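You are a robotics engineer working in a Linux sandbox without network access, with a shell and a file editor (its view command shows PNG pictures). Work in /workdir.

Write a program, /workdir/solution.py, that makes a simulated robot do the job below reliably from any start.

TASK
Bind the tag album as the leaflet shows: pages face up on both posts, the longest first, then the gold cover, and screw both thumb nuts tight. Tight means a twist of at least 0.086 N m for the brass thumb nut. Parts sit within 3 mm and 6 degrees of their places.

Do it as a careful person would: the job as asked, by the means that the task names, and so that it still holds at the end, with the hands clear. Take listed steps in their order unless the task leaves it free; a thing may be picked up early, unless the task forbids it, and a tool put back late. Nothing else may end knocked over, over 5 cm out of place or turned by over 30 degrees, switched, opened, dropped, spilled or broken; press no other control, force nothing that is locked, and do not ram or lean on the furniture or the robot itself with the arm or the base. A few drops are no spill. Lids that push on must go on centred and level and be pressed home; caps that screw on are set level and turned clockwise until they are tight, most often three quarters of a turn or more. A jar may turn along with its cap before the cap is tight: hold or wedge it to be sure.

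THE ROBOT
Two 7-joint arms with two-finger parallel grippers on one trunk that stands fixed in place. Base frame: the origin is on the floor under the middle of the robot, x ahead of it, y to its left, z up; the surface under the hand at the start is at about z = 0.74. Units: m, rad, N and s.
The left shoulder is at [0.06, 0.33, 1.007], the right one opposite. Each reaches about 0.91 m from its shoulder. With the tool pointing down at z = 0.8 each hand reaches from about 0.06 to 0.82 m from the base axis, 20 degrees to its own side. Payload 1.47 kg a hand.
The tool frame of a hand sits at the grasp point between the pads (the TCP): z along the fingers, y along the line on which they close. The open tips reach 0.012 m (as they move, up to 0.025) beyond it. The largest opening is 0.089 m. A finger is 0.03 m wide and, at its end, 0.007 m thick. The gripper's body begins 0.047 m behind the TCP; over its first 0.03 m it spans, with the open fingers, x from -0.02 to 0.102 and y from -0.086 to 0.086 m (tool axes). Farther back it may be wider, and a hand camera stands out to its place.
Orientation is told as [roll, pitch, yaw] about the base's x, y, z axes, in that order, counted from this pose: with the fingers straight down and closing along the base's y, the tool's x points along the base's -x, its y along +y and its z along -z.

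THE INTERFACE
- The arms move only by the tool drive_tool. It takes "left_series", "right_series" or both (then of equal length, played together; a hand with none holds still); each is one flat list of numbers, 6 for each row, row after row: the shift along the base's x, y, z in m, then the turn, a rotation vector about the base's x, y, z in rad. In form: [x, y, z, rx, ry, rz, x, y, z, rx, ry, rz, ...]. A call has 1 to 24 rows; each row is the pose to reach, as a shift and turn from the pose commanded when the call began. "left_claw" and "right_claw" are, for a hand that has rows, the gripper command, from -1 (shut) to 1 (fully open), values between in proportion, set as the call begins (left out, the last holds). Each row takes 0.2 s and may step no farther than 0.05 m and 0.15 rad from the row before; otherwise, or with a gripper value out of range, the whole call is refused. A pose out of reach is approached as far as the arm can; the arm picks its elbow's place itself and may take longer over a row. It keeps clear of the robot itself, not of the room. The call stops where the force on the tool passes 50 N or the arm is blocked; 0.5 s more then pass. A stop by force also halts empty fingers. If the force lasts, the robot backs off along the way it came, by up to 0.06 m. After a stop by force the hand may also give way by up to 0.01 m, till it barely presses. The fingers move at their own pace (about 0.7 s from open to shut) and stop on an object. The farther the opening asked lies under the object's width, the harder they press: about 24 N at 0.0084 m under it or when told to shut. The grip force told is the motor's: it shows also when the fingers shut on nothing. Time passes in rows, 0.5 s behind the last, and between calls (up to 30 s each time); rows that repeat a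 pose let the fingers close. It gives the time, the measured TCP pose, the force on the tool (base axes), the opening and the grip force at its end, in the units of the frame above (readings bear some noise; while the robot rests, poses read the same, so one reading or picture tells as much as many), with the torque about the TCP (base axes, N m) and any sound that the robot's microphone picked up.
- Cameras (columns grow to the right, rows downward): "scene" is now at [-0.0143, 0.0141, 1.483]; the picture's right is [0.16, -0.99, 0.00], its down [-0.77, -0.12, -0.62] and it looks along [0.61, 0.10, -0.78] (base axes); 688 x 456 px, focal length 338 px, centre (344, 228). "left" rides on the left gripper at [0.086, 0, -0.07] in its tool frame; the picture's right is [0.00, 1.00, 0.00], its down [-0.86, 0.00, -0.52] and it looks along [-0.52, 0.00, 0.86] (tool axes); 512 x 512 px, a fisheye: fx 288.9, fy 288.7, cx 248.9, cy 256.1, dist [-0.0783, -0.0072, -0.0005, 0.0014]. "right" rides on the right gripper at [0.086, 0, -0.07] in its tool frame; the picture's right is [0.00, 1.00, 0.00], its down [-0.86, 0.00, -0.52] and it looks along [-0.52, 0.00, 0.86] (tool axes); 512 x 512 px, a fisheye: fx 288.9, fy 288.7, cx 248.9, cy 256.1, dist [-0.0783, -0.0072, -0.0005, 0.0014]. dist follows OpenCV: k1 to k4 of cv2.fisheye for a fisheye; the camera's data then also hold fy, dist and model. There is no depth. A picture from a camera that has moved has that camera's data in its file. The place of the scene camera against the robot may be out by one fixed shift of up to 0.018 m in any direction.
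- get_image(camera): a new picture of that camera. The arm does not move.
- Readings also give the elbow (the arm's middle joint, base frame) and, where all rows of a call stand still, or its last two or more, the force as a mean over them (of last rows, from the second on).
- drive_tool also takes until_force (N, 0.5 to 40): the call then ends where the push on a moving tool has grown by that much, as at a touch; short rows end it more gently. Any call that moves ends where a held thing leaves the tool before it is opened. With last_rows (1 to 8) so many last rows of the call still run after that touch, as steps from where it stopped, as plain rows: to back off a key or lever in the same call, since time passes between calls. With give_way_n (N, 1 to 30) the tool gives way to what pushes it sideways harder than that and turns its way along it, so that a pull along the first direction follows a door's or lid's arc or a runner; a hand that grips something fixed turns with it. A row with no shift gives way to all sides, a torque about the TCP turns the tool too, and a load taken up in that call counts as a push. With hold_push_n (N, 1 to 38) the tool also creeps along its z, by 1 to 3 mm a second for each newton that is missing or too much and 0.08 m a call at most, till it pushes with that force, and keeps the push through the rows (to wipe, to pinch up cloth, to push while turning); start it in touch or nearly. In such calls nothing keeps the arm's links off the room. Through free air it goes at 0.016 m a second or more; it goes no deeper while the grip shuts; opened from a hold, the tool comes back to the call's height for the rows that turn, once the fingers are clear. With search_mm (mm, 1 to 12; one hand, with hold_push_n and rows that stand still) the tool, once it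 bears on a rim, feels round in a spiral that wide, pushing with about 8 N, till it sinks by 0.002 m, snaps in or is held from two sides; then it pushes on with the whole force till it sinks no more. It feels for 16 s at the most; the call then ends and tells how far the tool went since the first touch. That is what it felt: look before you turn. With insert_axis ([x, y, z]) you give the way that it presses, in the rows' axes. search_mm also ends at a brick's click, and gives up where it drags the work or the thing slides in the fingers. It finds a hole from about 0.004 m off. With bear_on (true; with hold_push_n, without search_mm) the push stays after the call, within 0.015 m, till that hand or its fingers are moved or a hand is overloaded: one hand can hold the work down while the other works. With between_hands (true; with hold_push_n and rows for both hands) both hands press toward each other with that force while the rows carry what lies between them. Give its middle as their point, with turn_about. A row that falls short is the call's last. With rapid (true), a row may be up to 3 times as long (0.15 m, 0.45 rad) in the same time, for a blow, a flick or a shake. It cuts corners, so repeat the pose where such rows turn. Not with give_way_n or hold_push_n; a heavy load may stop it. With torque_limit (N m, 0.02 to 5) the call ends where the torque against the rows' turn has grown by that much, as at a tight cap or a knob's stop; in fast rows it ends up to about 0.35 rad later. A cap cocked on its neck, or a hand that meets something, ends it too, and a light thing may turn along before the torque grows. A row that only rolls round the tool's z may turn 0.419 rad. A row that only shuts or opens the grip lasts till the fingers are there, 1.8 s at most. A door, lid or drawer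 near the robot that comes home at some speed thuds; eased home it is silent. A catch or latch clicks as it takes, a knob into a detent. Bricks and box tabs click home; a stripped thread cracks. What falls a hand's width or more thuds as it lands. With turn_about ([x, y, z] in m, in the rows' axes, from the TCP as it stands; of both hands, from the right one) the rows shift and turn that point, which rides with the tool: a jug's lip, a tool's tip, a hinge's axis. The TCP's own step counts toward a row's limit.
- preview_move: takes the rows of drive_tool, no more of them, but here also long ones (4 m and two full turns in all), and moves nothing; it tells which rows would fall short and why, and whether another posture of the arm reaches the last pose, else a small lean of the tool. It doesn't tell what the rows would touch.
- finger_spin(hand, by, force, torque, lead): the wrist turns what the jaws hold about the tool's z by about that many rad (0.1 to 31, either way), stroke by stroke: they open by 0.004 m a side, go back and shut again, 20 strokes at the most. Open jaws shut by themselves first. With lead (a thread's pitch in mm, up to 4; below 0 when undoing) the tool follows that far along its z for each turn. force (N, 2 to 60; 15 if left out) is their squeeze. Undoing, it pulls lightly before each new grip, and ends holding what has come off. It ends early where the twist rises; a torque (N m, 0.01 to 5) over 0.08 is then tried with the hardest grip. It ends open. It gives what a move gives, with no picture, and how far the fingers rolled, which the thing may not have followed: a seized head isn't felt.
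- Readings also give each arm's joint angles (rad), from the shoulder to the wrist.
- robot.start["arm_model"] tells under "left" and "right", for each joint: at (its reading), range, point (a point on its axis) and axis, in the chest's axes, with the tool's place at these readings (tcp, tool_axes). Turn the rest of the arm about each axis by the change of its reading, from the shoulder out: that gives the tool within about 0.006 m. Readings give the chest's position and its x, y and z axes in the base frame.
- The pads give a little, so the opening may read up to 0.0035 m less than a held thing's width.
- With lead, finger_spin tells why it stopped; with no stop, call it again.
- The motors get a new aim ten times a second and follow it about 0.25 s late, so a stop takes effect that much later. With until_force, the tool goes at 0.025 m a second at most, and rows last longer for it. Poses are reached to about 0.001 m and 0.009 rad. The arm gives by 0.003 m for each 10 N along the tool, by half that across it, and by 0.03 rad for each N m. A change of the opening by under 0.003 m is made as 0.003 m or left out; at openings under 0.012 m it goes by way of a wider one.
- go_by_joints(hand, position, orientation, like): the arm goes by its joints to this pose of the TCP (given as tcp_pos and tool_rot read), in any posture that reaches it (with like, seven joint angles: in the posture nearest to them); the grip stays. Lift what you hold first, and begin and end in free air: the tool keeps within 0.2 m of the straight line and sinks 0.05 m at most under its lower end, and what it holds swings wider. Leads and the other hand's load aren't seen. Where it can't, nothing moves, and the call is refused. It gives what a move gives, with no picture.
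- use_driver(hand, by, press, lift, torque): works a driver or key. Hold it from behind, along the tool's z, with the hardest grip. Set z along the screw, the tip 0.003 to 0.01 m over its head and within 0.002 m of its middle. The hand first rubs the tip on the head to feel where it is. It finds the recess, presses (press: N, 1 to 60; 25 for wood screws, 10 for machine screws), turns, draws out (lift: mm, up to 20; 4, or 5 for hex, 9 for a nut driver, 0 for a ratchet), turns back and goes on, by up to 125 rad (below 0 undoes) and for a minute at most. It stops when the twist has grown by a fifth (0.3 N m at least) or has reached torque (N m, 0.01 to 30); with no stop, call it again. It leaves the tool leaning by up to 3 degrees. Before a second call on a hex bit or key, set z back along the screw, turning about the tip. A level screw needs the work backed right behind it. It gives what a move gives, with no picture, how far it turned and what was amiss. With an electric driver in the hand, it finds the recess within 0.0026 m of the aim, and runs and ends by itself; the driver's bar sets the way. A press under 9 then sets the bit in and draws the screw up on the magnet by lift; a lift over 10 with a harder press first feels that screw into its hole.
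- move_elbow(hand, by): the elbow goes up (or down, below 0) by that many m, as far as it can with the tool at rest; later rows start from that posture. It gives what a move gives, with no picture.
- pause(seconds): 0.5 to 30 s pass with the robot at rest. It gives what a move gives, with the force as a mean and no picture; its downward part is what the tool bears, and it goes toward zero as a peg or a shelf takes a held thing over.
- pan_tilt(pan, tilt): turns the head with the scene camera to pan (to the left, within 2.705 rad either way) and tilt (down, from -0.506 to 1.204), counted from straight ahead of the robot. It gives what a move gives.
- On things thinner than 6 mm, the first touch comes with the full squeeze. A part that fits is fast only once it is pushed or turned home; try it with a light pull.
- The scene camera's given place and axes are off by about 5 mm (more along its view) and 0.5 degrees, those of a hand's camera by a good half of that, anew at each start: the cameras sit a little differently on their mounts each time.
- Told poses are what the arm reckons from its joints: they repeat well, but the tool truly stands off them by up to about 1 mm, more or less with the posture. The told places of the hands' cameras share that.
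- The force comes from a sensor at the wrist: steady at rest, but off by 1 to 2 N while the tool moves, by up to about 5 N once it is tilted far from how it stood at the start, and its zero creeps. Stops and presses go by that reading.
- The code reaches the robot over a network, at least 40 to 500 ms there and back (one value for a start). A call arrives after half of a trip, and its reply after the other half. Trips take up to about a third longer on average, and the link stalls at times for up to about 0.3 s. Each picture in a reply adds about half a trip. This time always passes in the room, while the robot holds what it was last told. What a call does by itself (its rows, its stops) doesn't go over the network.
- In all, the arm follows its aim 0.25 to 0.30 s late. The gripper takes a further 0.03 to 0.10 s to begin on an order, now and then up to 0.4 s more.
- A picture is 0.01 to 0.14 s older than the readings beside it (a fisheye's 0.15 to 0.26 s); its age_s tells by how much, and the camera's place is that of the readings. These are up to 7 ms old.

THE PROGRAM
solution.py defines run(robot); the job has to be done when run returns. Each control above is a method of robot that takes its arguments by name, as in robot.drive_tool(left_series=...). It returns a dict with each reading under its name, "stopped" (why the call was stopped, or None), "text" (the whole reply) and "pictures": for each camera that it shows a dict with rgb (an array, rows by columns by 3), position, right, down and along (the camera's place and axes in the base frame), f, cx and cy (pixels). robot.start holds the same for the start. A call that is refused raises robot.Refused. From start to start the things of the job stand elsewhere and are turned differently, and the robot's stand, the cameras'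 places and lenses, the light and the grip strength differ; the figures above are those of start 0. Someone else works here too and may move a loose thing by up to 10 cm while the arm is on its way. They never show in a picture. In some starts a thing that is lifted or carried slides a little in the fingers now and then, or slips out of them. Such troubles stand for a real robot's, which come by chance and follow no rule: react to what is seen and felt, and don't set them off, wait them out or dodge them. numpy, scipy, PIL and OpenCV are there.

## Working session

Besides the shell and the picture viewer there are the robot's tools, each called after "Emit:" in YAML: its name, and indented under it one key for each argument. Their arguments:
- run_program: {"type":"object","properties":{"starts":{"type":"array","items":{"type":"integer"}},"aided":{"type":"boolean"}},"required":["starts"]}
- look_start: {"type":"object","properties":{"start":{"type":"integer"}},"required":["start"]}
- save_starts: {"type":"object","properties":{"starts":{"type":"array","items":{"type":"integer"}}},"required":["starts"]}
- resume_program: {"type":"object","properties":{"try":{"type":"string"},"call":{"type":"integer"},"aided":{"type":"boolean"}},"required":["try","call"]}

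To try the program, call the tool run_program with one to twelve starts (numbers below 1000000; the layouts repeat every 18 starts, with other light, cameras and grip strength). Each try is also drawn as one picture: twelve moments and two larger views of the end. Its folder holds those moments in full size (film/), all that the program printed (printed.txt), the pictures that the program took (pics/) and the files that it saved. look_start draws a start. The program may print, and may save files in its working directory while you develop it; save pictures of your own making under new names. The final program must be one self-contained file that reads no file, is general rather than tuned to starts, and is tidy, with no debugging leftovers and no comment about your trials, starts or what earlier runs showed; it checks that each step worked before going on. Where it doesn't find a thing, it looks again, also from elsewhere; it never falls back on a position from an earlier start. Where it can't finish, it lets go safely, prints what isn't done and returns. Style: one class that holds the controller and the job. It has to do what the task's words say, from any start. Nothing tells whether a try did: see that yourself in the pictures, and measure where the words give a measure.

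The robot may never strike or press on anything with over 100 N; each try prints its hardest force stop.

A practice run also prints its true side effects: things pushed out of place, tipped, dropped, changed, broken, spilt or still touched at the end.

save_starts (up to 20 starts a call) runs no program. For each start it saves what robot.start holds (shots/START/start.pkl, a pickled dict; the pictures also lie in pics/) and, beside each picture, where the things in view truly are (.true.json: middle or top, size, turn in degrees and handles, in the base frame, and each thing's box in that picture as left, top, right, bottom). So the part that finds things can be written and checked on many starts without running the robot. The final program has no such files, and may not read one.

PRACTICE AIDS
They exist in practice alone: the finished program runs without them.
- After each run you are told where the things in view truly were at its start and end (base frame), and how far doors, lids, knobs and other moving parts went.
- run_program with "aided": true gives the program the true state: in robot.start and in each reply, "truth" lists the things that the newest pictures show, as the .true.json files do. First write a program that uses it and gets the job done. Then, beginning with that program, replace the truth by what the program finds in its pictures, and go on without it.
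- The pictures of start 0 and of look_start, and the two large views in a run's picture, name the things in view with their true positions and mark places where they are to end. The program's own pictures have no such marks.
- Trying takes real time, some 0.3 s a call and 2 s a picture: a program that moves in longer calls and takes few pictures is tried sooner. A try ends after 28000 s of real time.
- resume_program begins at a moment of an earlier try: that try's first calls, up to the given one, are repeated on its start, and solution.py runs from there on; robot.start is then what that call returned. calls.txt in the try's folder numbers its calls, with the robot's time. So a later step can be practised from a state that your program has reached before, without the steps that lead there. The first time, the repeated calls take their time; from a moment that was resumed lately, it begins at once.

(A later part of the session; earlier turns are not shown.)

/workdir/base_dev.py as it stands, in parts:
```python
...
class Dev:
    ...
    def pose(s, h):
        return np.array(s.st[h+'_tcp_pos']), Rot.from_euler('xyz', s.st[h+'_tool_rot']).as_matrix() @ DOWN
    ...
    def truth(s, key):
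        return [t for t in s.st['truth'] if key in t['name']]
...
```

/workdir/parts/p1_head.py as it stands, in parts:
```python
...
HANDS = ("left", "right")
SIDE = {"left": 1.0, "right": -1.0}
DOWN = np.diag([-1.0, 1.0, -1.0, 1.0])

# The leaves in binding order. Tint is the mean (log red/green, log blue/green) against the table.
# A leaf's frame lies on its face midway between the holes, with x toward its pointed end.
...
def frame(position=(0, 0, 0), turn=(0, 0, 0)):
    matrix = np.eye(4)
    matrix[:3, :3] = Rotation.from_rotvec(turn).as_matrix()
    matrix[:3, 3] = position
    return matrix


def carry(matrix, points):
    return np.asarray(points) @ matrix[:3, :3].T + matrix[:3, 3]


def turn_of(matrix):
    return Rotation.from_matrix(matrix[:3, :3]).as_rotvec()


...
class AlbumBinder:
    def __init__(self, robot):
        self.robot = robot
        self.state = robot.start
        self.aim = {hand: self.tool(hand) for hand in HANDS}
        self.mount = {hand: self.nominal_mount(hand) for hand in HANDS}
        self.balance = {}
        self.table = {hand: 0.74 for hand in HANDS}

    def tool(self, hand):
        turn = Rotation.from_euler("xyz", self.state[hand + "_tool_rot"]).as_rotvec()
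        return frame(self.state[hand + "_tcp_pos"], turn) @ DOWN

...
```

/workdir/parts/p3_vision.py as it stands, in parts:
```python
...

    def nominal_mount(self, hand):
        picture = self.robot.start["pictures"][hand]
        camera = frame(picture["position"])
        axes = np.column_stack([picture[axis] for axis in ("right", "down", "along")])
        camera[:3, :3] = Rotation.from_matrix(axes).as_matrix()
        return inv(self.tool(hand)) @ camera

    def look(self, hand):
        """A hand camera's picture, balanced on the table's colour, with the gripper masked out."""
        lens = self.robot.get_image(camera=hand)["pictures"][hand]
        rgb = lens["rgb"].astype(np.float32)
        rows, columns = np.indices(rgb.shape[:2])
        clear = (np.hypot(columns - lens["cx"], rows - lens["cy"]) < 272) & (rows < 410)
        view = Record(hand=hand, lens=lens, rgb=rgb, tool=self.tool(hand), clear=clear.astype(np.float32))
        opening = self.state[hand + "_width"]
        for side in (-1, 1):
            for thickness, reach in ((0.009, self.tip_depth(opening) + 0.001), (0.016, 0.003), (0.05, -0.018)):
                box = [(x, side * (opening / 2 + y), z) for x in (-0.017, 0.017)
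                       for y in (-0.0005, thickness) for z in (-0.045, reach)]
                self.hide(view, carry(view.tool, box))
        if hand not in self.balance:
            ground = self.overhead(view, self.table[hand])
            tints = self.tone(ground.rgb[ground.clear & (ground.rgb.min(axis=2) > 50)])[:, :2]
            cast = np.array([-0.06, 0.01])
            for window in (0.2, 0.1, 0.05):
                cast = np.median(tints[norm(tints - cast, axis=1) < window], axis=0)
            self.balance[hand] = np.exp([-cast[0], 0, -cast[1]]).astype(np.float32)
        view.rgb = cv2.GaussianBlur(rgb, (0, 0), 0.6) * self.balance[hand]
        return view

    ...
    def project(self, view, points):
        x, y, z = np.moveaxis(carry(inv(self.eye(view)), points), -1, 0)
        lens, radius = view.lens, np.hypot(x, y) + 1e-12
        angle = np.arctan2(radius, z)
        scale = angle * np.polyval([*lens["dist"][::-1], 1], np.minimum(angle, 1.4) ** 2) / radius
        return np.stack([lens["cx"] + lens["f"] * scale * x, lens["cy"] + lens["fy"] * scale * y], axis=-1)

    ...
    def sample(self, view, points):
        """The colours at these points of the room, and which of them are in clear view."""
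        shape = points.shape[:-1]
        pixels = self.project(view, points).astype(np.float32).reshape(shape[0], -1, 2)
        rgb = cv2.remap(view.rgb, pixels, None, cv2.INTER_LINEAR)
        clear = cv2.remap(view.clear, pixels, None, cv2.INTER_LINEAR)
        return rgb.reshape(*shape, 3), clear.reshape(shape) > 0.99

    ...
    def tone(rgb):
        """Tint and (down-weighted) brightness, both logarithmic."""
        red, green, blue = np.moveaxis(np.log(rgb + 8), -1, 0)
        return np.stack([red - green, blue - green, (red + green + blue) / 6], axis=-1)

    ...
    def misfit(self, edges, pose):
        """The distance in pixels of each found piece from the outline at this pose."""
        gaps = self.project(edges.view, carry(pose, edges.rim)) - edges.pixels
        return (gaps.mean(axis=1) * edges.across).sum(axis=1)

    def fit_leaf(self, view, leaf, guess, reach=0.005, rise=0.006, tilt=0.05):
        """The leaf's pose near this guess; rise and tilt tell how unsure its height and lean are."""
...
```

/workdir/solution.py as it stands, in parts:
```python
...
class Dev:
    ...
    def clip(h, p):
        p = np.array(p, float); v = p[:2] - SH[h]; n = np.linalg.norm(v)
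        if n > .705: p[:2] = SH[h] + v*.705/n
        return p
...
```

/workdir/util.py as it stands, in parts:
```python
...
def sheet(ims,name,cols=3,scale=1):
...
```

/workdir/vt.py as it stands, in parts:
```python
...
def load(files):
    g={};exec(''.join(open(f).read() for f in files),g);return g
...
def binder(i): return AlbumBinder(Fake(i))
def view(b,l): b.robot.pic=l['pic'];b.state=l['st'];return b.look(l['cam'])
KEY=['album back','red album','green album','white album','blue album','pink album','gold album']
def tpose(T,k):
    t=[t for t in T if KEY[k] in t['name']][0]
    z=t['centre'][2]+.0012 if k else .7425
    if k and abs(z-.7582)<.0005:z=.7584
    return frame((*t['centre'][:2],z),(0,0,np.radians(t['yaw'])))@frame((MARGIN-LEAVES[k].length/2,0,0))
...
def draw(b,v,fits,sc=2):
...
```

View /workdir/my/a.png

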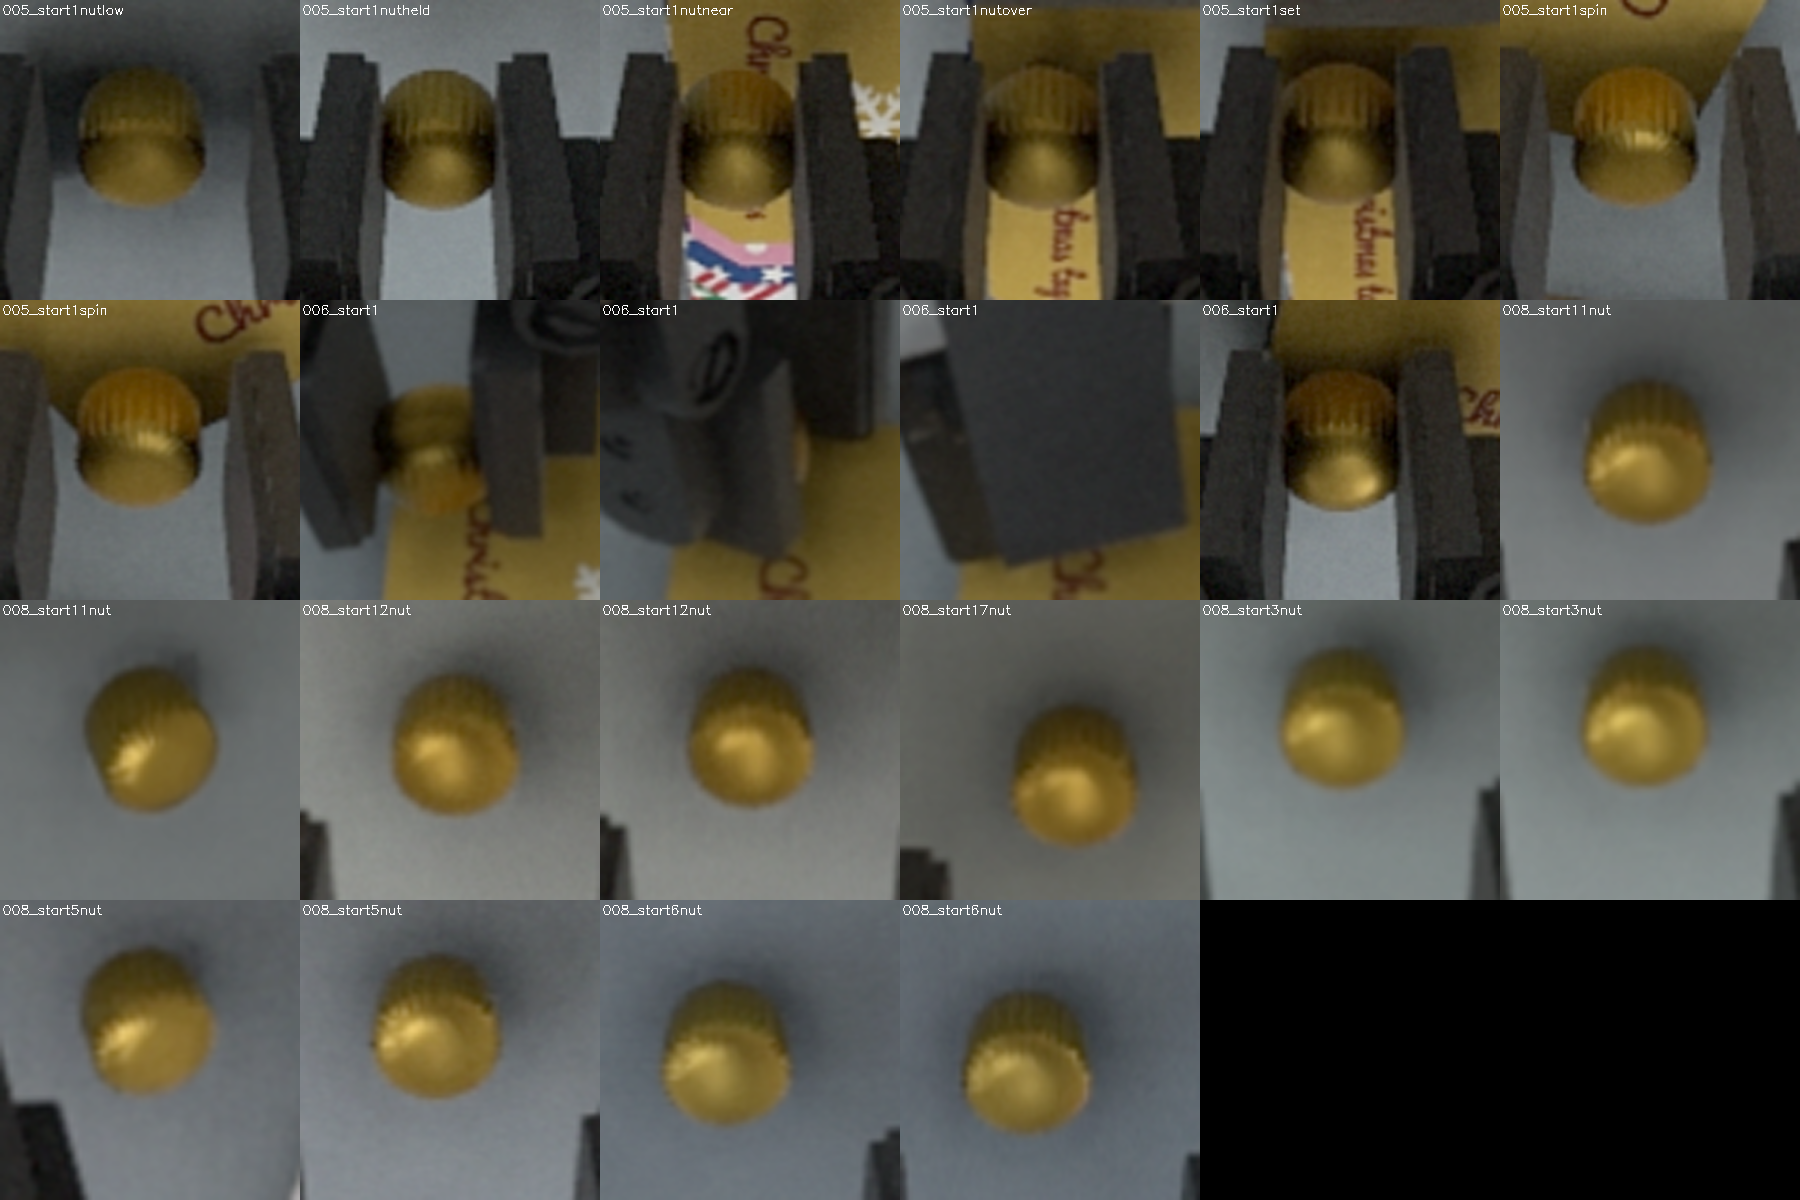

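```bash
cd /workdir && sed -n '/^def run/,$p' solution.py; echo ------; sed -n '/^def run/,$p' runs/007_start1/solution.py; cut -c1-330 runs/007_start1/printed.txt | tail -32; head -c 1200 runs/004_start1/printed.txt
```

```text
def run(robot):
    d = Dev(robot)
    SUR = {'left': [0.53, 0.20, 0.94], 'right': [0.53, -0.22, 0.94]}
    SH = {'left': np.array([.06, .33]), 'right': np.array([.06, -.33])}
    d.call('go_by_joints', hand='right', position=PARK['right'], orientation=[0, 0, -1.57], like=[0, 0, 0, 2.3, 0, 0.8, -1.57])
    d.call('go_by_joints', hand='left', position=SUR['left'], orientation=[0, 0, -1.57], like=[0.27, 0, 0, 2.0, 0, 0.8, 1.8]); d.show('left')
    def clip(h, p):
        p = np.array(p, float); v = p[:2] - SH[h]; n = np.linalg.norm(v)
        if n > .705: p[:2] = SH[h] + v*.705/n
        return p
    for h, names in (('left', ['white album', 'pink', 'green']), ('right', ['red', 'gold', 'blue'])):
        d.move(h, SUR[h], upright(-1.57), step=.045); d.pic(h, 'survey')
        c, yaw, ux, uy = frame(d.truth(names[0])[0])
        for dy, tilt, z in [(0, (0, 0), .07), (-1.3, (0, 0.35), .08), (-2.6, (0, 0), .07), (-1.3, (0.4, 0), .08), (0, (-.35, 0), .09), (0, (0.4, 0), .07)]:
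            R = Rot.from_rotvec([*tilt, 0]).as_matrix() @ upright(yaw + dy)
            d.move(h, c - R @ [0.05, 0, z], R, step=.045); d.pic(h, 'cal '+names[0])
        for n in names[1:] + ['back']:
            c, yaw, ux, uy = frame(d.truth(n)[0])
            d.move(h, clip(h, c + [0, 0, .05 if n == 'back' else .035]), upright(yaw), claw=.55, step=.045); d.pic(h, 'near '+n)
        for t in d.truth('thumb'):
            c = np.array(t['centre'])
            if (h == 'left') == (c[1] > -.05):
                d.move(h, clip(h, c + [0, 0, .06]), upright(-1.57), claw=-.3, step=.045); d.pic(h, 'nut')
        if h == 'left': d.move(h, PARK[h], upright(-1.57), step=.045)
    d.save()
------
def run(robot):
    d = Dev(robot)
    def brief(tag):
        st = d.st; n = max(d.truth('thumb'), key=lambda t: t['centre'][1]); k = d.truth('back')[0]
        print(tag, st['time'], st['left_tcp_pos'][2], st['left_tool_rot'][2], st['left_contact_force'], st['left_wrist_torque'][2], st['left_grasp_force'], st['right_contact_force'], n['centre'][2], n['yaw'], k['yaw'], (st['stopped'] or '')[:50], tail(st).strip()[:150])
    for i in range(3): d.call('pause', seconds=1.0); brief('pause')
    for k in range(2):
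        d.call('drive_tool', left_series=[0.0]*6, left_claw=-0.45); brief('open')
        S = 2.8
        d.call('drive_tool', left_series=list(np.ravel([[0, 0, 0, 0, 0, S*(j+1)/8] for j in range(8)]))); brief('back')
        d.call('drive_tool', left_series=[0.0]*6, left_claw=-1); brief('grip')
        for i in range(14):
            d.call('drive_tool', left_series=[0, 0, -0.000015, 0, 0, -0.1, 0, 0, -0.00003, 0, 0, -0.2]); brief('step')
    d.pic('right')
    d.save()
grip 336.9 0.7844 -0.778 [1.2, 0.9, -0.1] 0.05 27.8 [-0.9, 0.1, 9.7] 0.764 -98.0 -95.0  
step 338.1 0.7844 -0.979 [0.5, 0.6, 2.0] 0.11 27.7 [-0.6, 0.1, 9.6] 0.764 -110.0 -95.0  
step 339.2 0.7844 -1.178 [1.8, -0.1, 0.1] 0.13 28.5 [-0.8, 0.1, 9.5] 0.764 -121.0 -95.0  
step 340.3 0.7843 -1.379 [1.2, -0.2, -0.2] 0.12 28.3 [-0.9, -0.1, 9.6] 0.764 -133.0 -95.0  
step 341.5 0.7843 -1.58 [0.8, 0.0, -0.1] 0.18 28.3 [-0.7, 0.2, 9.4] 0.764 -140.0 -95.0  
step 342.6 0.7843 -1.784 [0.7, -0.7, 0.0] 0.04 28.0 [-0.7, 0.2, 9.4] 0.764 -141.0 -95.0  
step 343.9 0.7842 -1.981 [1.1, -1.7, -0.1] 0.07 28.3 [-0.7, 0.1, 9.5] 0.764 -141.0 -95.0  
step 345.1 0.7842 -2.175 [1.0, -0.5, 0.1] 0.14 27.6 [-0.8, 0.1, 9.8] 0.764 -142.0 -95.0  
step 346.2 0.7842 -2.381 [1.0, 0.0, -0.1] 0.14 27.6 [-1.2, 0.1, 9.7] 0.764 -143.0 -95.0  
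step 347.3 0.7842 -2.58 [-0.9, 0.8, 0.2] 0.06 27.9 [-0.7, 0.1, 9.8] 0.764 -143.0 -95.0  
step 348.4 0.7843 -2.779 [-1.6, 0.9, 1.9] 0.08 27.7 [-0.4, 0.2, 9.4] 0.764 -144.0 -95.0  
step 349.6 0.7842 -2.981 [0.5, 0.1, 0.1] 0.17 28.1 [-0.6, 0.2, 9.7] 0.764 -144.0 -95.0  
step 350.7 0.7842 3.107 [0.4, 0.2, -0.1] 0.16 28.0 [-0.6, 0.0, 9.4] 0.764 -145.0 -95.0  
step 351.8 0.7844 2.901 [0.6, 0.5, -0.1] 0.07 28.0 [-0.7, -0.1, 9.5] 0.764 -146.0 -95.0  
step 353.1 0.7844 2.7 [0.4, 2.3, 0.0] 0.09 28.5 [-0.7, 0.0, 9.6] 0.764 -146.0 -95.0  
open 354.2 0.7843 2.698 [0.2, -0.1, -0.1] 0.01 0.0 [-0.6, 0.2, 9.3] 0.764 -146.0 -95.0  
back 356.5 0.7838 -0.776 [0.2, -0.2, 0.0] 0.0 0.0 [-0.5, 0.3, 9.2] 0.764 -146.0 -95.0  
grip 357.9 0.7842 -0.778 [0.9, 1.1, 0.0] 0.03 27.8 [-0.6, -0.1, 9.6] 0.764 -146.0 -95.0  
step 359.0 0.7841 -0.977 [0.7, 2.1, -0.1] 0.1 27.7 [-0.7, 0.0, 9.8] 0.764 -146.0 -95.0  
step 360.1 0.7841 -1.181 [0.4, 0.9, 0.4] 0.07 27.6 [-0.6, 0.2, 9.1] 0.764 -146.0 -95.0  
step 361.2 0.7841 -1.38 [0.8, 0.0, -0.1] 0.08 27.8 [-0.5, -0.2, 9.6] 0.764 -147.0 -95.0  
step 362.4 0.7841 -1.576 [0.7, -0.3, 0.0] 0.18 28.1 [-0.7, 0.1, 9.5] 0.764 -148.0 -95.0  
step 363.5 0.7841 -1.782 [0.7, -0.3, 0.0] 0.1 27.8 [-0.5, 0.0, 9.4] 0.764 -149.0 -95.0  
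step 364.6 0.7842 -1.984 [0.8, 0.1, 0.1] 0.05 27.8 [-0.5, 0.0, 9.2] 0.764 -149.0 -95.0  
step 365.8 0.7842 -2.185 [0.8, -0.3, 0.0] 0.07 28.0 [-0.8, 0.2, 9.4] 0.764 -149.0 -95.0  
step 366.9 0.7843 -2.379 [0.2, -0.4, 0.0] 0.13 28.4 [-0.5, 0.1, 9.6] 0.764 -150.0 -95.0  
step 368.1 0.7843 -2.58 [0.3, -0.4, -0.1] 0.11 28.1 [-0.6, 0.1, 9.4] 0.764 -151.0 -95.0  
step 369.2 0.7846 -2.784 [-0.1, -0.5, -0.1] 0.05 27.7 [-0.6, -0.1, 9.8] 0.764 -151.0 -95.0  
step 370.3 0.7846 -2.981 [0.3, -0.4, 0.0] 0.07 27.9 [-0.6, 0.0, 9.7] 0.764 -152.0 -95.0  
step 371.4 0.7846 3.106 [0.5, -0.4, 0.1] 0.12 27.5 [-1.0, 0.1, 9.5] 0.764 -152.0 -95.0  
step 372.6 0.7846 2.901 [-0.9, -0.2, 0.2] 0.12 28.1 [-0.7, -0.1, 9.6] 0.764 -153.0 -95.0  
step 373.7 0.7847 2.705 [-0.2, 1.5, 0.4] 0.06 27.9 [-0.5, 0.4, 9.3] 0.764 -153.0 -95.0  
 t 2.4 right [0.4195, -0.3201, 0.8999] [0.002, 0.003, -1.567] F [-0.1, -0.1, -0.2] T [0.02, -0.01, -0.01] w 0.0888 0.0 [0.023, -0.281, 0.003, 2.536, 0.005, 0.885, -1.552] None []
, tilt: [0.047, 0.885]
 t 7.6 left [0.4199, 0.3597, 0.9002] [-0.002, 0.0, -1.571] F [-0.1, -0.1, 0.0] T [0.04, 0.0, 0.01] w 0.0888 0.0 [-0.052, -0.276, -0.03, 2.529, -0.01, 0.888, 1.497] None []
, tilt: [0.047, 0.885]
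grip t 14.5 right [0.5068, -0.1193, 0.7734] [0.002, -0.001, -1.566] F [-0.2, 0.1, 0.1] T [0.0, -0.04, 0.0] w 0.056 18.4 [0.255, 0.394, 0.185, 2.15, -0.129, 0.606, -1.044] None []
over t 21.7 right [0.571, 0.1038, 0.785] [-0.002, 0.0, -1.66] F [-0.2, 0.3, -0.3] T [-0.04, -0.03, -0.01] w 0.056 17.9 [0.578, 0.915, 0.195, 1.22, -0.18, 1.025, -0.689] None []
set t 25.1 right [0.5698, 0.1033, 0.7636] [-0.002, 0.0, -1.66] F [-0.6, -0.3, 1.2] T [0.0, -0.02, -0.01] w 0.056 17.8 [0.579, 0.942, 0.192, 1.234, -0.185, 0.983, -0.684] None []
    [('red', [0.57, 0.104, 0.748], -95.0, 0), ('album', [0.57, 0.098, 0.751], -95.0, 0)]
    [('red', [0.57, 0.104, 0.744], -95.0, 0), ('album', [0.57, 0.098, 0.751], -95.0, 0)]
park t 32.2 right [0.42, -0.32, 0.9004] [0.009, 0.002, -1.573] F [-0.5, 0.2, 0.0] T [-0.03,
```

```bash
cd /workdir && python3 - <<'E'
import re
s=open('parts/p3_vision.py').read()
a=s.index('    def nominal_mount');b=s.index('    def look')
s=s[:a]+s[b:]
open('parts/p3_vision.py','w').write(s)
s=open('parts/p1_head.py').read()
s=s.replace("{hand: self.nominal_mount(hand) for hand in HANDS}","{hand: CAMERA_MOUNT for hand in HANDS}")
s=s.replace("DOWN = np.diag([-1.0, 1.0, -1.0, 1.0])\n","DOWN = np.diag([-1.0, 1.0, -1.0, 1.0])\nCAMERA_MOUNT = np.array([[0, -0.856, -0.517, 0.086], [1, 0, 0, 0], [0, -0.517, 0.856, -0.07], [0, 0, 0, 1]])\n")
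open('parts/p1_head.py','w').write(s)
E
cat > t4.py <<'E'
from vt import *
M=[]
for i in range(18):
    b=binder(i)
    for h in HANDS:
        p=b.state['pictures'][h];c=frame(p['position']);c[:3,:3]=np.column_stack([p[a] for a in('right','down','along')])
        d=inv(CAMERA_MOUNT)@inv(b.tool(h))@c;M.append(np.r_[d[:3,3],turn_of(d)]*1e3)
print(np.mean(M,0),np.std(M,0))
E
python3 t4.py; time python3 t1.py; cat t2.py
```

```text
[ 0.05 -0.07 -0.16 -0.21 -0.52 -0.16] [0.71 0.6  0.58 1.12 0.82 0.84]
11 left 0:q1.00/34 4mm 1/-0deg | 1:q0.89/16 3mm 4/180deg | 2:q0.77/23 2mm 1/-0deg | 3:q0.93/26 3mm 0/-0deg | 5:q1.00/24 5mm 0/-0deg | 6:q0.82/18 332mm 4/52deg 9.3s
   mount [-0.17 -1.31  4.71] [-2.4  -0.73  2.18] leaf [ 1.52 -0.43 -1.6  -0.02  0.13 -0.69]
      5 [ 2.22 -1.7  -1.65 -0.32  0.08 -0.71] q1.00 24 5 rms 0.11
      2 [ 0.42 -0.33 -1.78  0.07  0.13 -0.58] q0.97 29 4 rms 0.37
      0 [-0.54  0.7  -1.63 -0.02  0.11 -0.16] q1.00 34 5 rms 0.10
11 right 0:q1.00/14 2mm 2/-0deg | 1:q1.00/32 5mm 2/0deg | 4:q0.96/25 5mm 2/1deg | 6:q1.00/22 4mm 1/0deg 6.7s
   mount [ 0.36  2.3  -2.76] [-0.1   2.74  0.18] leaf [ 0.85 -0.05 -0.49 -0.27 -0.13  0.51]
      6 [-1.69 -0.52 -0.08 -0.15  0.63  0.47] q1.00 22 5 rms 0.22
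      4 [ 0.69 -0.39 -0.64  0.31 -0.07  0.38] q0.77 20 2 rms 0.48
      0 [ 0.01  0.41 -0.43  0.    0.18 -0.46] q1.00 34 5 rms 0.09
12 left 0:q1.00/34 3mm 1/-0deg | 1:q0.78/25 6mm 3/180deg | 2:q0.83/25 3mm 2/1deg | 3:q0.96/27 1mm 1/-0deg | 4:q0.80/16 7mm 2/1deg | 5:q1.00/24 1mm 1/0deg | 6:q1.00/22 426mm 11/-11deg 9.0s
   mount [-1.4   0.65 -0.96] [-1.19  3.65  2.06] leaf [ 0.04 -0.2  -0.03 -0.33  0.05 -0.05]
      5 [-1.1  -0.09 -0.05 -0.39 -0.18 -0.11] q1.00 24 5 rms 0.22
      2 [-1.09 -0.08 -0.13 -0.18 -0.12 -0.16] q0.90 27 4 rms 0.41
      0 [-0.17  0.21 -0.68 -0.25 -0.03 -0.22] q1.00 34 5 rms 0.10
12 right 0:q0.79/15 673mm 4/-89deg | 1:q0.97/29 3mm 2/-0deg | 4:q1.00/26 3mm 2/-1deg | 6:q1.00/22 3mm 0/-0deg 7.3s
   mount [ 1.08 -0.58  1.39] [ 4.61  3.84 -1.09] leaf [-0.34 -0.27  0.22 -0.13  0.1  -0.16]
      6 [-1.13 -0.27  0.74 -0.73  0.64 -0.23] q1.00 22 5 rms 0.11
      4 [-1.09 -0.54  0.61  1.49  0.28 -0.22] q0.96 25 5 rms 0.29
      0 [-1.05  0.31  0.58  0.35  0.23 -0.34] q1.00 34 5 rms 0.07
17 left 0:q1.00/26 6mm 1/-0deg | 2:q0.82/18 4mm 2/-177deg | 3:q1.00/28 2mm 1/0deg | 5:q1.00/24 2mm 0/0deg | 6:q0.76/16 178mm 8/-170deg 7.4s
   mount [-2.53  1.19 -1.08] [5.39 1.03 1.7 ] leaf [-0.12 -0.04 -0.09 -0.19  0.12  0.08]
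      5 [ 0.07  0.47  0.39 -0.17 -0.2   0.02] q0.96 23 4 rms 0.37
      2 [-0.28  0.2  -0.19  0.1  -0.15  0.05] q1.00 30 5 rms 0.19
      0 [-1.02  1.11  0.57 -0.56  0.18 -0.29] q1.00 34 5 rms 0.13
17 right 0:q1.00/31 4mm 2/-0deg | 1:q0.94/30 5mm 1/0deg | 4:q0.88/23 3mm 2/1deg | 6:q0.95/21 4mm 0/-0deg 7.3s
   mount [-2.38 -3.63 -2.64] [ 0.21 -1.31 -0.09] leaf [ 0.02 -0.8  -0.42 -0.25  0.07  0.19]
      6 [ 0.05 -0.65 -0.19 -1.04  0.61  0.1 ] q1.00 22 5 rms 0.12
      4 [-0.84 -0.83 -0.02 -0.33  0.25  0.11] q0.73 19 3 rms 0.72
      0 [-0.34 -0.58 -0.38 -0.15  0.23 -0.27] q1.00 34 5 rms 0.04
3 left 0:q1.00/34 7mm 0/-0deg | 1:q0.87/20 10mm 4/1deg | 2:q0.83/25 7mm 2/0deg | 3:q1.00/28 6mm 1/-0deg | 5:q1.00/24 5mm 1/-1deg | 6:q0.86/19 43mm 8/94deg 8.0s
   mount [ 1.26  3.73 -2.3 ] [-1.78  3.89  0.89] leaf [ 0.33 -0.12  0.58 -0.29  0.12 -0.31]
      5 [ 0.09  0.22  0.81 -0.14  0.03 -0.34] q1.00 24 5 rms 0.16
      2 [ 0.46  0.46  0.32  0.18  0.11 -0.4 ] q0.97 29 4 rms 0.44
      0 [ 0.89  0.79 -0.58 -0.1   0.21 -0.27] q1.00 34 5 rms 0.07
3 right 1:q0.97/31 3mm 2/1deg | 4:q1.00/26 3mm 2/1deg | 6:q1.00/22 3mm 1/1deg 5.9s
   mount [2.44 0.22 0.61] [-3.89 -4.32 -0.22] leaf [-0.13 -0.13 -0.94 -0.24  0.04  0.53]
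      6 [-0.26 -0.05 -0.65 -0.48  0.5   0.54] q1.00 22 5 rms 0.11
      4 [-1.01  0.34 -0.63  0.8  -0.04  0.53] q0.81 21 2 rms 0.79
      0 [-0.45  0.31 -0.36  0.06  0.15 -0.27] q1.00 34 5 rms 0.08
5 left 0:q1.00/34 5mm 1/-0deg | 1:q0.92/22 11mm 3/-1deg | 2:q0.83/25 4mm 1/-0deg | 3:q0.96/27 3mm 1/0deg | 4:q0.78/14 17mm 1/-0deg | 5:q1.00/24 4mm 1/0deg | 6:q0.77/17 30mm 9/90deg 10.1s
   mount [0.37 1.77 1.38] [-0.03  2.42 -1.29] leaf [ 0.31 -0.82 -0.69 -0.06  0.23  0.07]
      5 [-0.3  -0.69 -0.61 -0.31  0.31  0.08] q1.00 24 5 rms 0.12
      2 [-0.66 -0.87 -1.21  0.06  0.08  0.07] q0.97 29 4 rms 0.29
      0 [-1.66  0.65 -1.28 -0.04  0.27  0.17] q1.00 34 5 rms 0.12
5 right 0:q1.00/13 4mm 3/-0deg | 1:q0.97/31 5mm 2/-0deg | 4:q0.96/25 4mm 2/-0deg | 6:q1.00/22 5mm 1/-0deg 7.2s
   mount [-0.95 -3.39 -1.74] [ -0.09   1.15 -23.01] leaf [ 0.52  0.14  0.33 -0.92 -0.05  0.84]
      6 [-0.11  0.44  0.92 -0.94  0.75  0.74] q1.00 22 5 rms 0.19
      4 [-0.95  0.82  1.09  2.33  0.2   0.63] q0.69 18 4 rms 0.78
      0 [ 2.22  3.48  0.57 -0.3   0.11  0.66] q1.00 34 5 rms 0.13
6 left 0:q1.00/34 2mm 3/-1deg | 3:q1.00/28 3mm 1/0deg | 5:q1.00/17 6mm 1/0deg | 6:q0.77/17 222mm 8/-3deg 6.5s
   mount [-0.65  0.34 -1.31] [ 0.5  -0.65 -5.73] leaf [-0.95  1.82  1.39  0.19 -0.01  0.77]
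      5 [-1.61  0.82  1.58 -0.15  0.3   0.49] q1.00 24 5 rms 0.10
      2 [-2.84  0.47  0.83  0.18  0.02  0.62] q0.91 21 3 rms 0.70
      0 [-0.9   1.67  1.36 -0.12  0.07 -0.11] q1.00 29 5 rms 0.16
6 right 0:q1.00/34 3mm 2/-1deg | 1:q0.97/31 4mm 1/-1deg | 4:q0.84/16 14mm 5/1deg | 6:q1.00/19 4mm 0/-1deg 6.9s
   mount [-0.86 -0.   -2.01] [-6.24 10.92  0.41] leaf [-0.19 -0.28  1.77 -0.57 -0.23 -0.78]
      6 [ 0.98 -0.94  2.15 -0.3   0.22 -0.83] q1.00 22 5 rms 0.16
      4 [ 0.1  -2.21  1.08 -0.    0.27 -0.76] q0.69 18 3 rms 0.80
      0 [ 1.07 -1.86  1.49  0.33 -0.19 -0.86] q1.00 34 5 rms 0.09
from vt import *
ims=[]
for i,h,tag,j in [(5,'right','near blue',4),(6,'left','near green',2),(17,'right','near blue',4)]:
    b=binder(i);T=truth(i);L=pickle.load(open(f'runs/008_start{i}/log.pkl','rb'))
    view(b,[l for l in L if l['cam']==h][0])
    v=view(b,[l for l in L if l['cam']==h and l['tag']==tag][0]);f=b.fit_leaf(v,LEAVES[j],tpose(T,j),.008);f=b.fit_leaf(v,LEAVES[j],f.pose,.003)
    v.rgb[...,0]+=30*(1-v.clear)
    ims.append(draw(b,v,[(LEAVES[j],f)],3)[330:1230,430:1100])
sheet(ims,'a',3)
for i,h,k in[(5,'right',1),(6,'right',1),(11,'left',3)]:
    b=binder(i);T=truth(i);L=pickle.load(open(f'runs/008_start{i}/log.pkl','rb'))
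    view(b,[l for l in L if l['cam']==h][0])
    for l in L:
        if l['cam']==h and l['tag'].startswith('cal'):
            v=view(b,l);f=b.fit_leaf(v,LEAVES[k],tpose(T,k),.008);f=b.fit_leaf(v,LEAVES[k],f.pose,.003)
            C=frame(l['pic']['position']);C[:3,:3]=np.column_stack([l['pic'][a] for a in('right','down','along')]);d=inv(b.eye(v))@C
            print(i,err(f.pose,tpose(T,k),k),round(f.quality,2),np.std(b.misfit(f.edges,f.pose)).round(2),'cam-vs-tcp',(C-b.eye(v))[:3,3]*1e3,turn_of(d)*1e3)
real	2m10.349s
user	2m9.618s
sys	0m0.838s
```

```bash
cd /workdir && cat > t5.py <<'E'
from vt import *
import os
def data():
    D=[]
    for r in sorted(glob.glob('runs/008*'))+['runs/004_start1']:
        i=int(r.split('start')[1]);b=binder(i);T=truth(i);L=pickle.load(open(r+'/log.pkl','rb'))
        for l in L:
            t=l['tag'].split(' ',1)
            if l['tag']=='survey':view(b,l)
            if t[0] in('near','after','hover','over') or (t[0]=='cal' and i in(5,6)):
                j=[n for n in range(7) if t[1] in KEY[n]][0];v=view(b,l)
                D.append((r[5:]+' '+l['tag'],b,v,j,tpose(l['truth'],j)))
    return D
D=data()
def make(p,lo,hi,thr,chroma,sig=.14):
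    def find_edges(self, view, pose, shape, reach):
        rim, outward = carry(pose, shape.rim), shape.outward @ pose[:3, :3].T
        step = 0.4 * norm(rim - self.eye(view)[:3, 3], axis=2).mean() / view.lens["f"]
        count = int(reach / step) + 8
        offsets = np.arange(-count, count + 1) * step
        rgb, clear = self.sample(view, rim[:, :, None] + offsets[:, None] * outward[:, :, None])
        face = carry(pose, shape.face[shape.depth > reach + 0.0005])
        face_rgb, face_clear = self.sample(view, face)
        face, face_tone = face[face_clear], self.tone(face_rgb[face_clear])
        seen = np.flatnonzero(clear[:, :, count - 7:count + 8].all(axis=(1, 2)) & (len(face) > 20))
        pieces, found = [], []
        for piece in seen:
            palette = face_tone[np.argsort(norm(face - rim[piece].mean(axis=0), axis=1))[:90]]
            gaps = ((self.tone(rgb[piece])[:, :, None] - palette) ** 2).sum(axis=3)
            if p: B = np.exp(-gaps/sig**2).mean(axis=2)**p
            else: B = np.exp(-np.partition(gaps, 1, axis=2)[:, :, 1] / 0.14 ** 2)
            belongs=B.mean(0)
            drop = ndimage.correlate1d(belongs, np.r_[np.ones(7), 0, -np.ones(7)] / 7, mode="nearest")
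            c=rgb[piece]-chroma*rgb[piece].mean(axis=2,keepdims=True)
            slope = norm(ndimage.gaussian_filter1d(c, 1.0, axis=1, order=1), axis=2)
            slope = np.sqrt(slope).mean(axis=0)
            at = 4 + np.argmax(drop[4:-8])
            if drop[at] < thr:
                continue
            at += np.argmax(slope[at - lo:at + hi]) - lo
            before, peak, after = slope[at - 1:at + 2]
            shift = np.clip((after - before) / max(2 * (2 * peak - before - after), 1e-6), -0.5, 0.5)
            pieces.append(piece)
            found.append(rim[piece] + (offsets[at] + shift * step) * outward[piece])
        pixels = self.project(view, np.reshape(found, (-1, *rim.shape[1:])))
        across = (pixels[:, -1] - pixels[:, 0])[:, ::-1] * (1, -1)
        return Record(view=view, rim=shape.rim[pieces], pixels=pixels, seen=len(seen),
                      across=across / norm(across, axis=1, keepdims=True))
    return find_edges
def bench(name):
    R={j:[] for j in range(7)};rng=np.random.default_rng(0);t=time.time()
    for n,b,v,j,P in D:
        f=b.fit_leaf(v,LEAVES[j],P,.008);f=f and b.fit_leaf(v,LEAVES[j],f.pose@frame((*rng.uniform(-.002,.002,2),0)),.004)
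        R[j].append((f.quality,np.sqrt(np.mean(np.minimum(b.misfit(f.edges,f.pose)**2,4)))) if f else (0,2))
    print(name,' '.join('%d q%.2f/%.2f r%.2f |'%(j,np.mean(R[j],0)[0],np.min(R[j],0)[0],np.mean(R[j],0)[1]) for j in R),'%.0fs'%(time.time()-t),flush=True)
if __name__=='__main__':
    for a in eval(sys.argv[1]):
        AlbumBinder.find_edges=make(*a);bench(a)
E
export OMP_NUM_THREADS=1 OPENBLAS_NUM_THREADS=1
python3 t5.py "[(0,2,6,.3,0),(0,2,6,.3,.7),(0,3,6,.3,.85)]" & python3 t5.py "[(.5,2,6,.2,0),(.5,2,6,.2,.7),(.35,2,6,.2,.8)]"; wait
```

```text
(0, 2, 6, 0.3, 0) 0 q1.00/1.00 r0.10 | 1 q0.97/0.84 r0.28 | 2 q0.96/0.90 r0.32 | 3 q1.00/1.00 r0.12 | 4 q0.69/0.40 r0.65 | 5 q1.00/0.96 r0.16 | 6 q1.00/1.00 r0.16 | 28s
(0.5, 2, 6, 0.2, 0) 0 q1.00/1.00 r0.10 | 1 q0.81/0.50 r0.24 | 2 q0.98/0.95 r0.30 | 3 q0.97/0.84 r0.11 | 4 q0.74/0.53 r0.49 | 5 q1.00/0.96 r0.16 | 6 q1.00/1.00 r0.15 | 28s
(0, 2, 6, 0.3, 0.7) 0 q1.00/1.00 r0.07 | 1 q1.00/1.00 r0.11 | 2 q0.95/0.74 r0.23 | 3 q1.00/1.00 r0.09 | 4 q0.79/0.56 r0.23 | 5 q1.00/1.00 r0.13 | 6 q1.00/1.00 r0.15 | 27s
(0.5, 2, 6, 0.2, 0.7) 0 q1.00/1.00 r0.07 | 1 q0.83/0.44 r0.10 | 2 q0.99/0.95 r0.19 | 3 q0.97/0.79 r0.08 | 4 q0.78/0.56 r0.37 | 5 q1.00/1.00 r0.13 | 6 q1.00/1.00 r0.14 | 27s
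(0, 3, 6, 0.3, 0.85) 0 q1.00/1.00 r0.07 | 1 q1.00/1.00 r0.12 | 2 q0.97/0.89 r0.14 | 3 q1.00/1.00 r0.11 | 4 q0.82/0.60 r0.21 | 5 q1.00/1.00 r0.09 | 6 q1.00/1.00 r0.15 | 27s
(0.35, 2, 6, 0.2, 0.8) 0 q1.00/1.00 r0.07 | 1 q0.92/0.74 r0.16 | 2 q0.99/0.97 r0.15 | 3 q0.97/0.84 r0.08 | 4 q0.75/0.53 r0.33 | 5 q1.00/1.00 r0.11 | 6 q1.00/1.00 r0.13 | 27s
```

```bash
cd /workdir && python3 - <<'E'
s=open('t5.py').read()
a=s.index("            if p: B");b=s.index("            before, peak")
s=s[:a]+'''            B = (1-p)*np.exp(-np.partition(gaps, 1, axis=2)[:, :, 1] / sig ** 2)+p*np.exp(-gaps/.25**2).mean(axis=2)
            belongs=B.mean(0)
            drop = ndimage.correlate1d(belongs, np.r_[np.ones(7), 0, -np.ones(7)] / 7, mode="nearest",origin=lo)
            c=rgb[piece]-chroma*rgb[piece].mean(axis=2,keepdims=True)
            slope = norm(ndimage.gaussian_filter1d(c, 1.0, axis=1, order=1), axis=2)
            slope = np.sqrt(slope).mean(axis=0)
            at = 5 + np.argmax((drop*slope)[5:-5])
            if drop[at] < thr:
                continue
            at += np.argmax(slope[at - hi:at + hi+1]) - hi
'''+s[b:]
open('t5.py','w').write(s)
E
export OMP_NUM_THREADS=1 OPENBLAS_NUM_THREADS=1
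python3 t5.py "[(0,1,3,.15,.8),(.3,1,3,.15,.8),(.5,1,3,.15,.8)]" & python3 t5.py "[(.3,1,3,.15,.8,.11),(.3,0,3,.12,.85,.11),(.3,2,2,.15,.85,.11)]"; wait
```

```text
(0.3, 1, 3, 0.15, 0.8, 0.11) 0 q1.00/1.00 r0.07 | 1 q1.00/0.97 r0.11 | 2 q1.00/1.00 r0.17 | 3 q1.00/1.00 r0.10 | 4 q0.96/0.81 r0.33 | 5 q1.00/1.00 r0.11 | 6 q1.00/1.00 r0.15 | 32s
(0, 1, 3, 0.15, 0.8) 0 q1.00/1.00 r0.07 | 1 q1.00/1.00 r0.11 | 2 q1.00/1.00 r0.14 | 3 q1.00/1.00 r0.10 | 4 q0.91/0.62 r0.30 | 5 q1.00/1.00 r0.11 | 6 q1.00/1.00 r0.15 | 33s
(0.3, 0, 3, 0.12, 0.85, 0.11) 0 q1.00/1.00 r0.09 | 1 q1.00/0.97 r0.11 | 2 q1.00/1.00 r0.15 | 3 q1.00/0.96 r0.12 | 4 q0.97/0.81 r0.38 | 5 q1.00/1.00 r0.09 | 6 q1.00/1.00 r0.18 | 32s
(0.3, 1, 3, 0.15, 0.8) 0 q1.00/1.00 r0.07 | 1 q1.00/1.00 r0.11 | 2 q1.00/1.00 r0.17 | 3 q1.00/1.00 r0.09 | 4 q0.91/0.67 r0.25 | 5 q1.00/1.00 r0.11 | 6 q1.00/1.00 r0.14 | 32s
(0.3, 2, 2, 0.15, 0.85, 0.11) 0 q1.00/1.00 r0.07 | 1 q1.00/1.00 r0.11 | 2 q1.00/1.00 r0.15 | 3 q1.00/1.00 r0.09 | 4 q0.95/0.73 r0.30 | 5 q1.00/1.00 r0.10 | 6 q1.00/1.00 r0.15 | 31s
(0.5, 1, 3, 0.15, 0.8) 0 q1.00/1.00 r0.07 | 1 q1.00/1.00 r0.11 | 2 q1.00/1.00 r0.17 | 3 q1.00/1.00 r0.09 | 4 q0.89/0.60 r0.29 | 5 q1.00/1.00 r0.11 | 6 q1.00/1.00 r0.14 | 32s
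```

```bash
cd /workdir && cat > t6.py <<'E'
from t5 import *
AlbumBinder.find_edges=make(.3,1,3,.15,.85,.11)
R=[]
for n,b,v,j,P in D:
    if j!=4: continue
    f=b.fit_leaf(v,LEAVES[j],P,.008);f=f and b.fit_leaf(v,LEAVES[j],f.pose,.004)
    r=np.std(b.misfit(f.edges,f.pose));print(n,f.quality,r,err(f.pose,P,j))
    R.append((r,draw(b,v,[(LEAVES[j],f)],3)[380:1280,430:1100]))
sheet([i for r,i in sorted(R,key=lambda x:-x[0])[:3]],'a',3)
E
python3 t6.py
```

```text
008_start11 near blue 1.0 0.3426222442943875 [ 0.47 -1.09 -4.6   0.58  0.35  0.51]
008_start12 near blue 1.0 0.2823185675648621 [-0.21 -1.88  2.19 -0.13  0.03 -0.25]
008_start17 near blue 1.0 0.2557833923851888 [ 4.64  1.83 -0.73 -0.16  0.52  0.25]
008_start3 near blue 1.0 0.22564526398444884 [-0.96 -1.34 -1.    0.24  0.51  0.76]
008_start5 near blue 0.9615384615384616 0.3218181055825624 [ 3.55  1.68  0.62 -0.4   0.89 -0.25]
008_start6 near blue 1.0 0.20134031898165944 [ 0.67 -2.83 -1.18 -0.38  0.19 -1.04]
004_start1 hover blue 1.0 0.315547458160018 [ 0.54 -1.58 -2.09  1.66  0.53  0.58]
004_start1 near blue 0.6 0.08352793082178549 [-0.26 -0.69 -0.91  1.35  1.92  0.09]
004_start1 over blue 0.9333333333333333 0.25871240437744497 [ 0.86 -1.52 -2.21 -0.59  0.37 -0.17]
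004_start1 after blue 1.0 0.34711237931834366 [ 0.04 -1.33 -2.48 -0.58  0.59  0.32]
```

View /workdir/my/a.png

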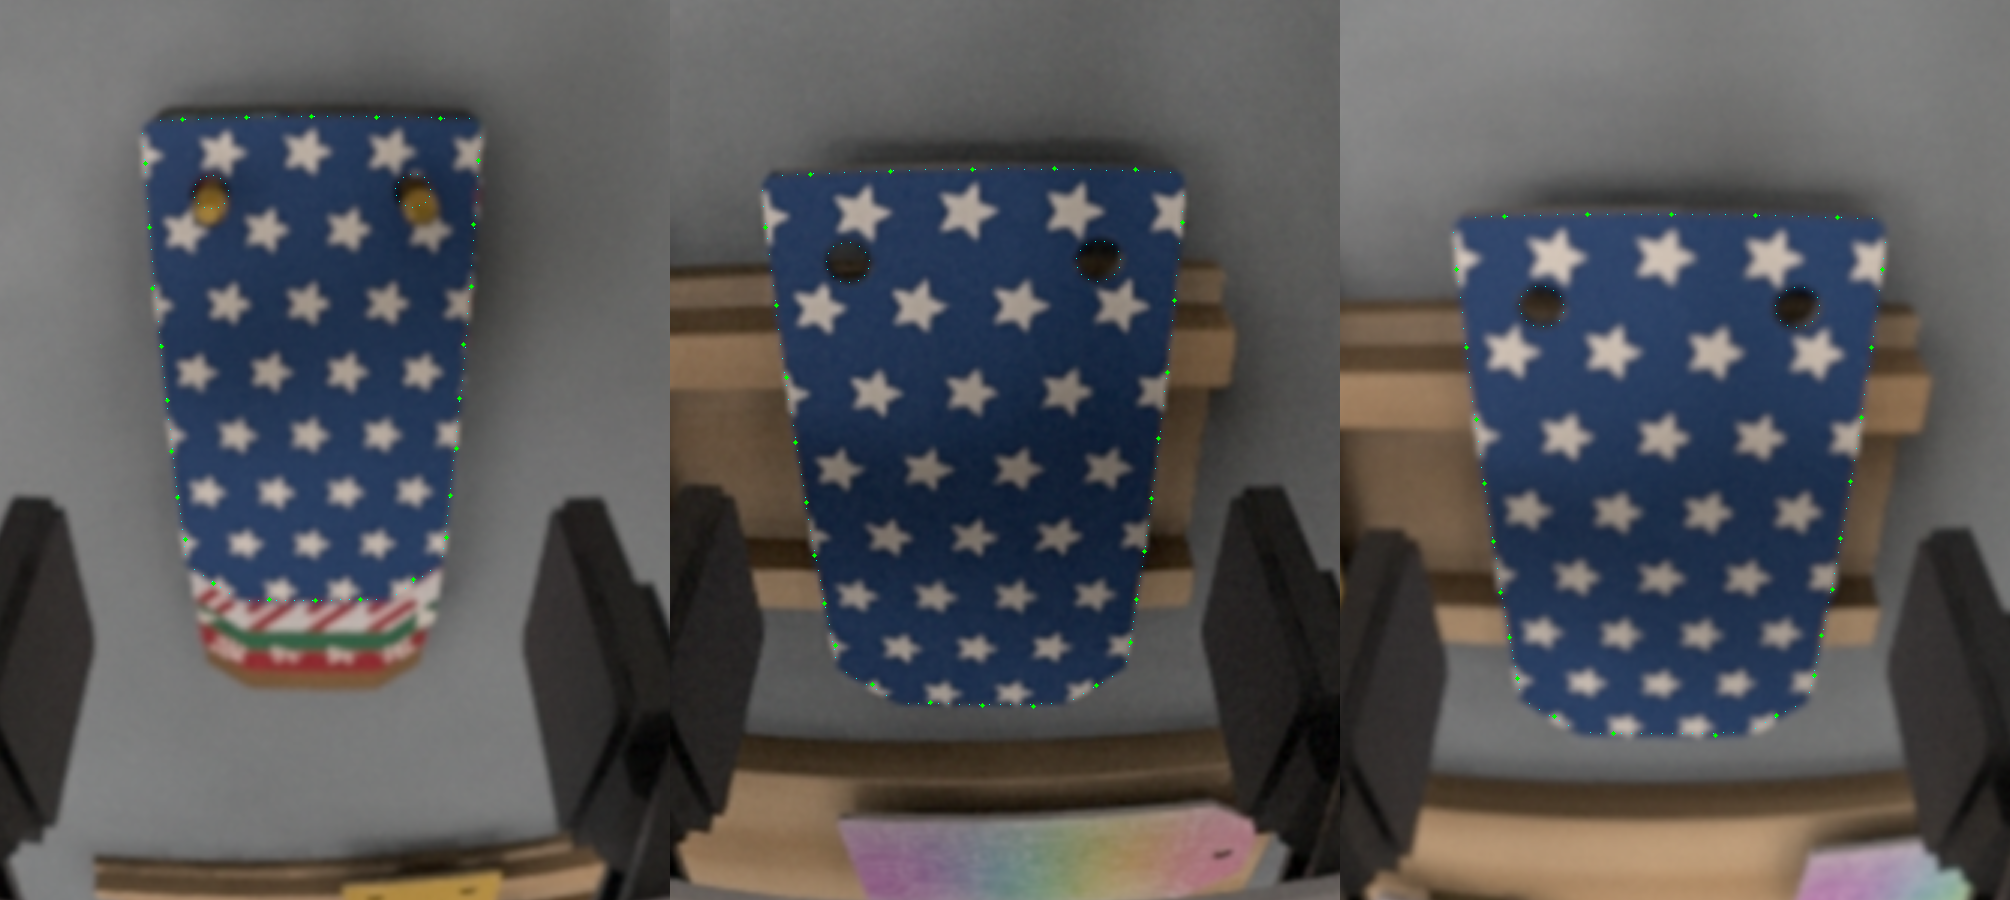

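```bash
cd /workdir && python3 - <<'E'
s=open('t5.py').read()
a=s.index("            B = (1-p)");b=s.index("            drop =")
s=s[:a]+'''            usual=np.sort(np.exp(-gaps/sig**2).mean(axis=2),axis=0)[-4:].mean(axis=0)
            belongs=(1-p)*np.exp(-np.partition(gaps, 1, axis=2)[:, :, 1] / .12 ** 2).mean(0)+p*usual/max(usual.max(),.15)
'''+s[b:]
open('t5.py','w').write(s)
E
export OMP_NUM_THREADS=1 OPENBLAS_NUM_THREADS=1
python3 t5.py "[(1,1,3,.25,.85,.2),(1,1,3,.25,.85,.14),(1,1,3,.25,.8,.28)]" & python3 t5.py "[(.5,1,3,.2,.85,.2),(.5,1,3,.2,.8,.15),(.6,2,3,.2,.85,.15)]"; wait
```

```text
(0.5, 1, 3, 0.2, 0.85, 0.2) 0 q1.00/1.00 r0.07 | 1 q1.00/1.00 r0.11 | 2 q1.00/1.00 r0.15 | 3 q1.00/1.00 r0.11 | 4 q0.95/0.85 r0.37 | 5 q1.00/1.00 r0.10 | 6 q1.00/1.00 r0.14 | 33s
(1, 1, 3, 0.25, 0.85, 0.2) 0 q1.00/1.00 r0.07 | 1 q1.00/1.00 r0.15 | 2 q1.00/1.00 r0.14 | 3 q1.00/1.00 r0.10 | 4 q0.93/0.85 r0.47 | 5 q1.00/1.00 r0.10 | 6 q1.00/1.00 r0.14 | 33s
(0.5, 1, 3, 0.2, 0.8, 0.15) 0 q1.00/1.00 r0.08 | 1 q1.00/0.96 r0.12 | 2 q1.00/1.00 r0.15 | 3 q1.00/1.00 r0.09 | 4 q0.94/0.85 r0.40 | 5 q1.00/1.00 r0.11 | 6 q1.00/1.00 r0.14 | 33s
(1, 1, 3, 0.25, 0.85, 0.14) 0 q1.00/1.00 r0.08 | 1 q0.99/0.91 r0.19 | 2 q1.00/1.00 r0.15 | 3 q1.00/1.00 r0.11 | 4 q0.93/0.85 r0.48 | 5 q1.00/1.00 r0.09 | 6 q1.00/1.00 r0.14 | 33s
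(0.6, 2, 3, 0.2, 0.85, 0.15) 0 q1.00/1.00 r0.07 | 1 q0.99/0.96 r0.12 | 2 q1.00/1.00 r0.14 | 3 q1.00/1.00 r0.10 | 4 q0.94/0.85 r0.42 | 5 q1.00/1.00 r0.10 | 6 q1.00/1.00 r0.14 | 35s
(1, 1, 3, 0.25, 0.8, 0.28) 0 q1.00/1.00 r0.07 | 1 q0.99/0.91 r0.16 | 2 q1.00/1.00 r0.16 | 3 q0.98/0.84 r0.08 | 4 q0.94/0.81 r0.46 | 5 q1.00/1.00 r0.11 | 6 q1.00/1.00 r0.13 | 35s
```

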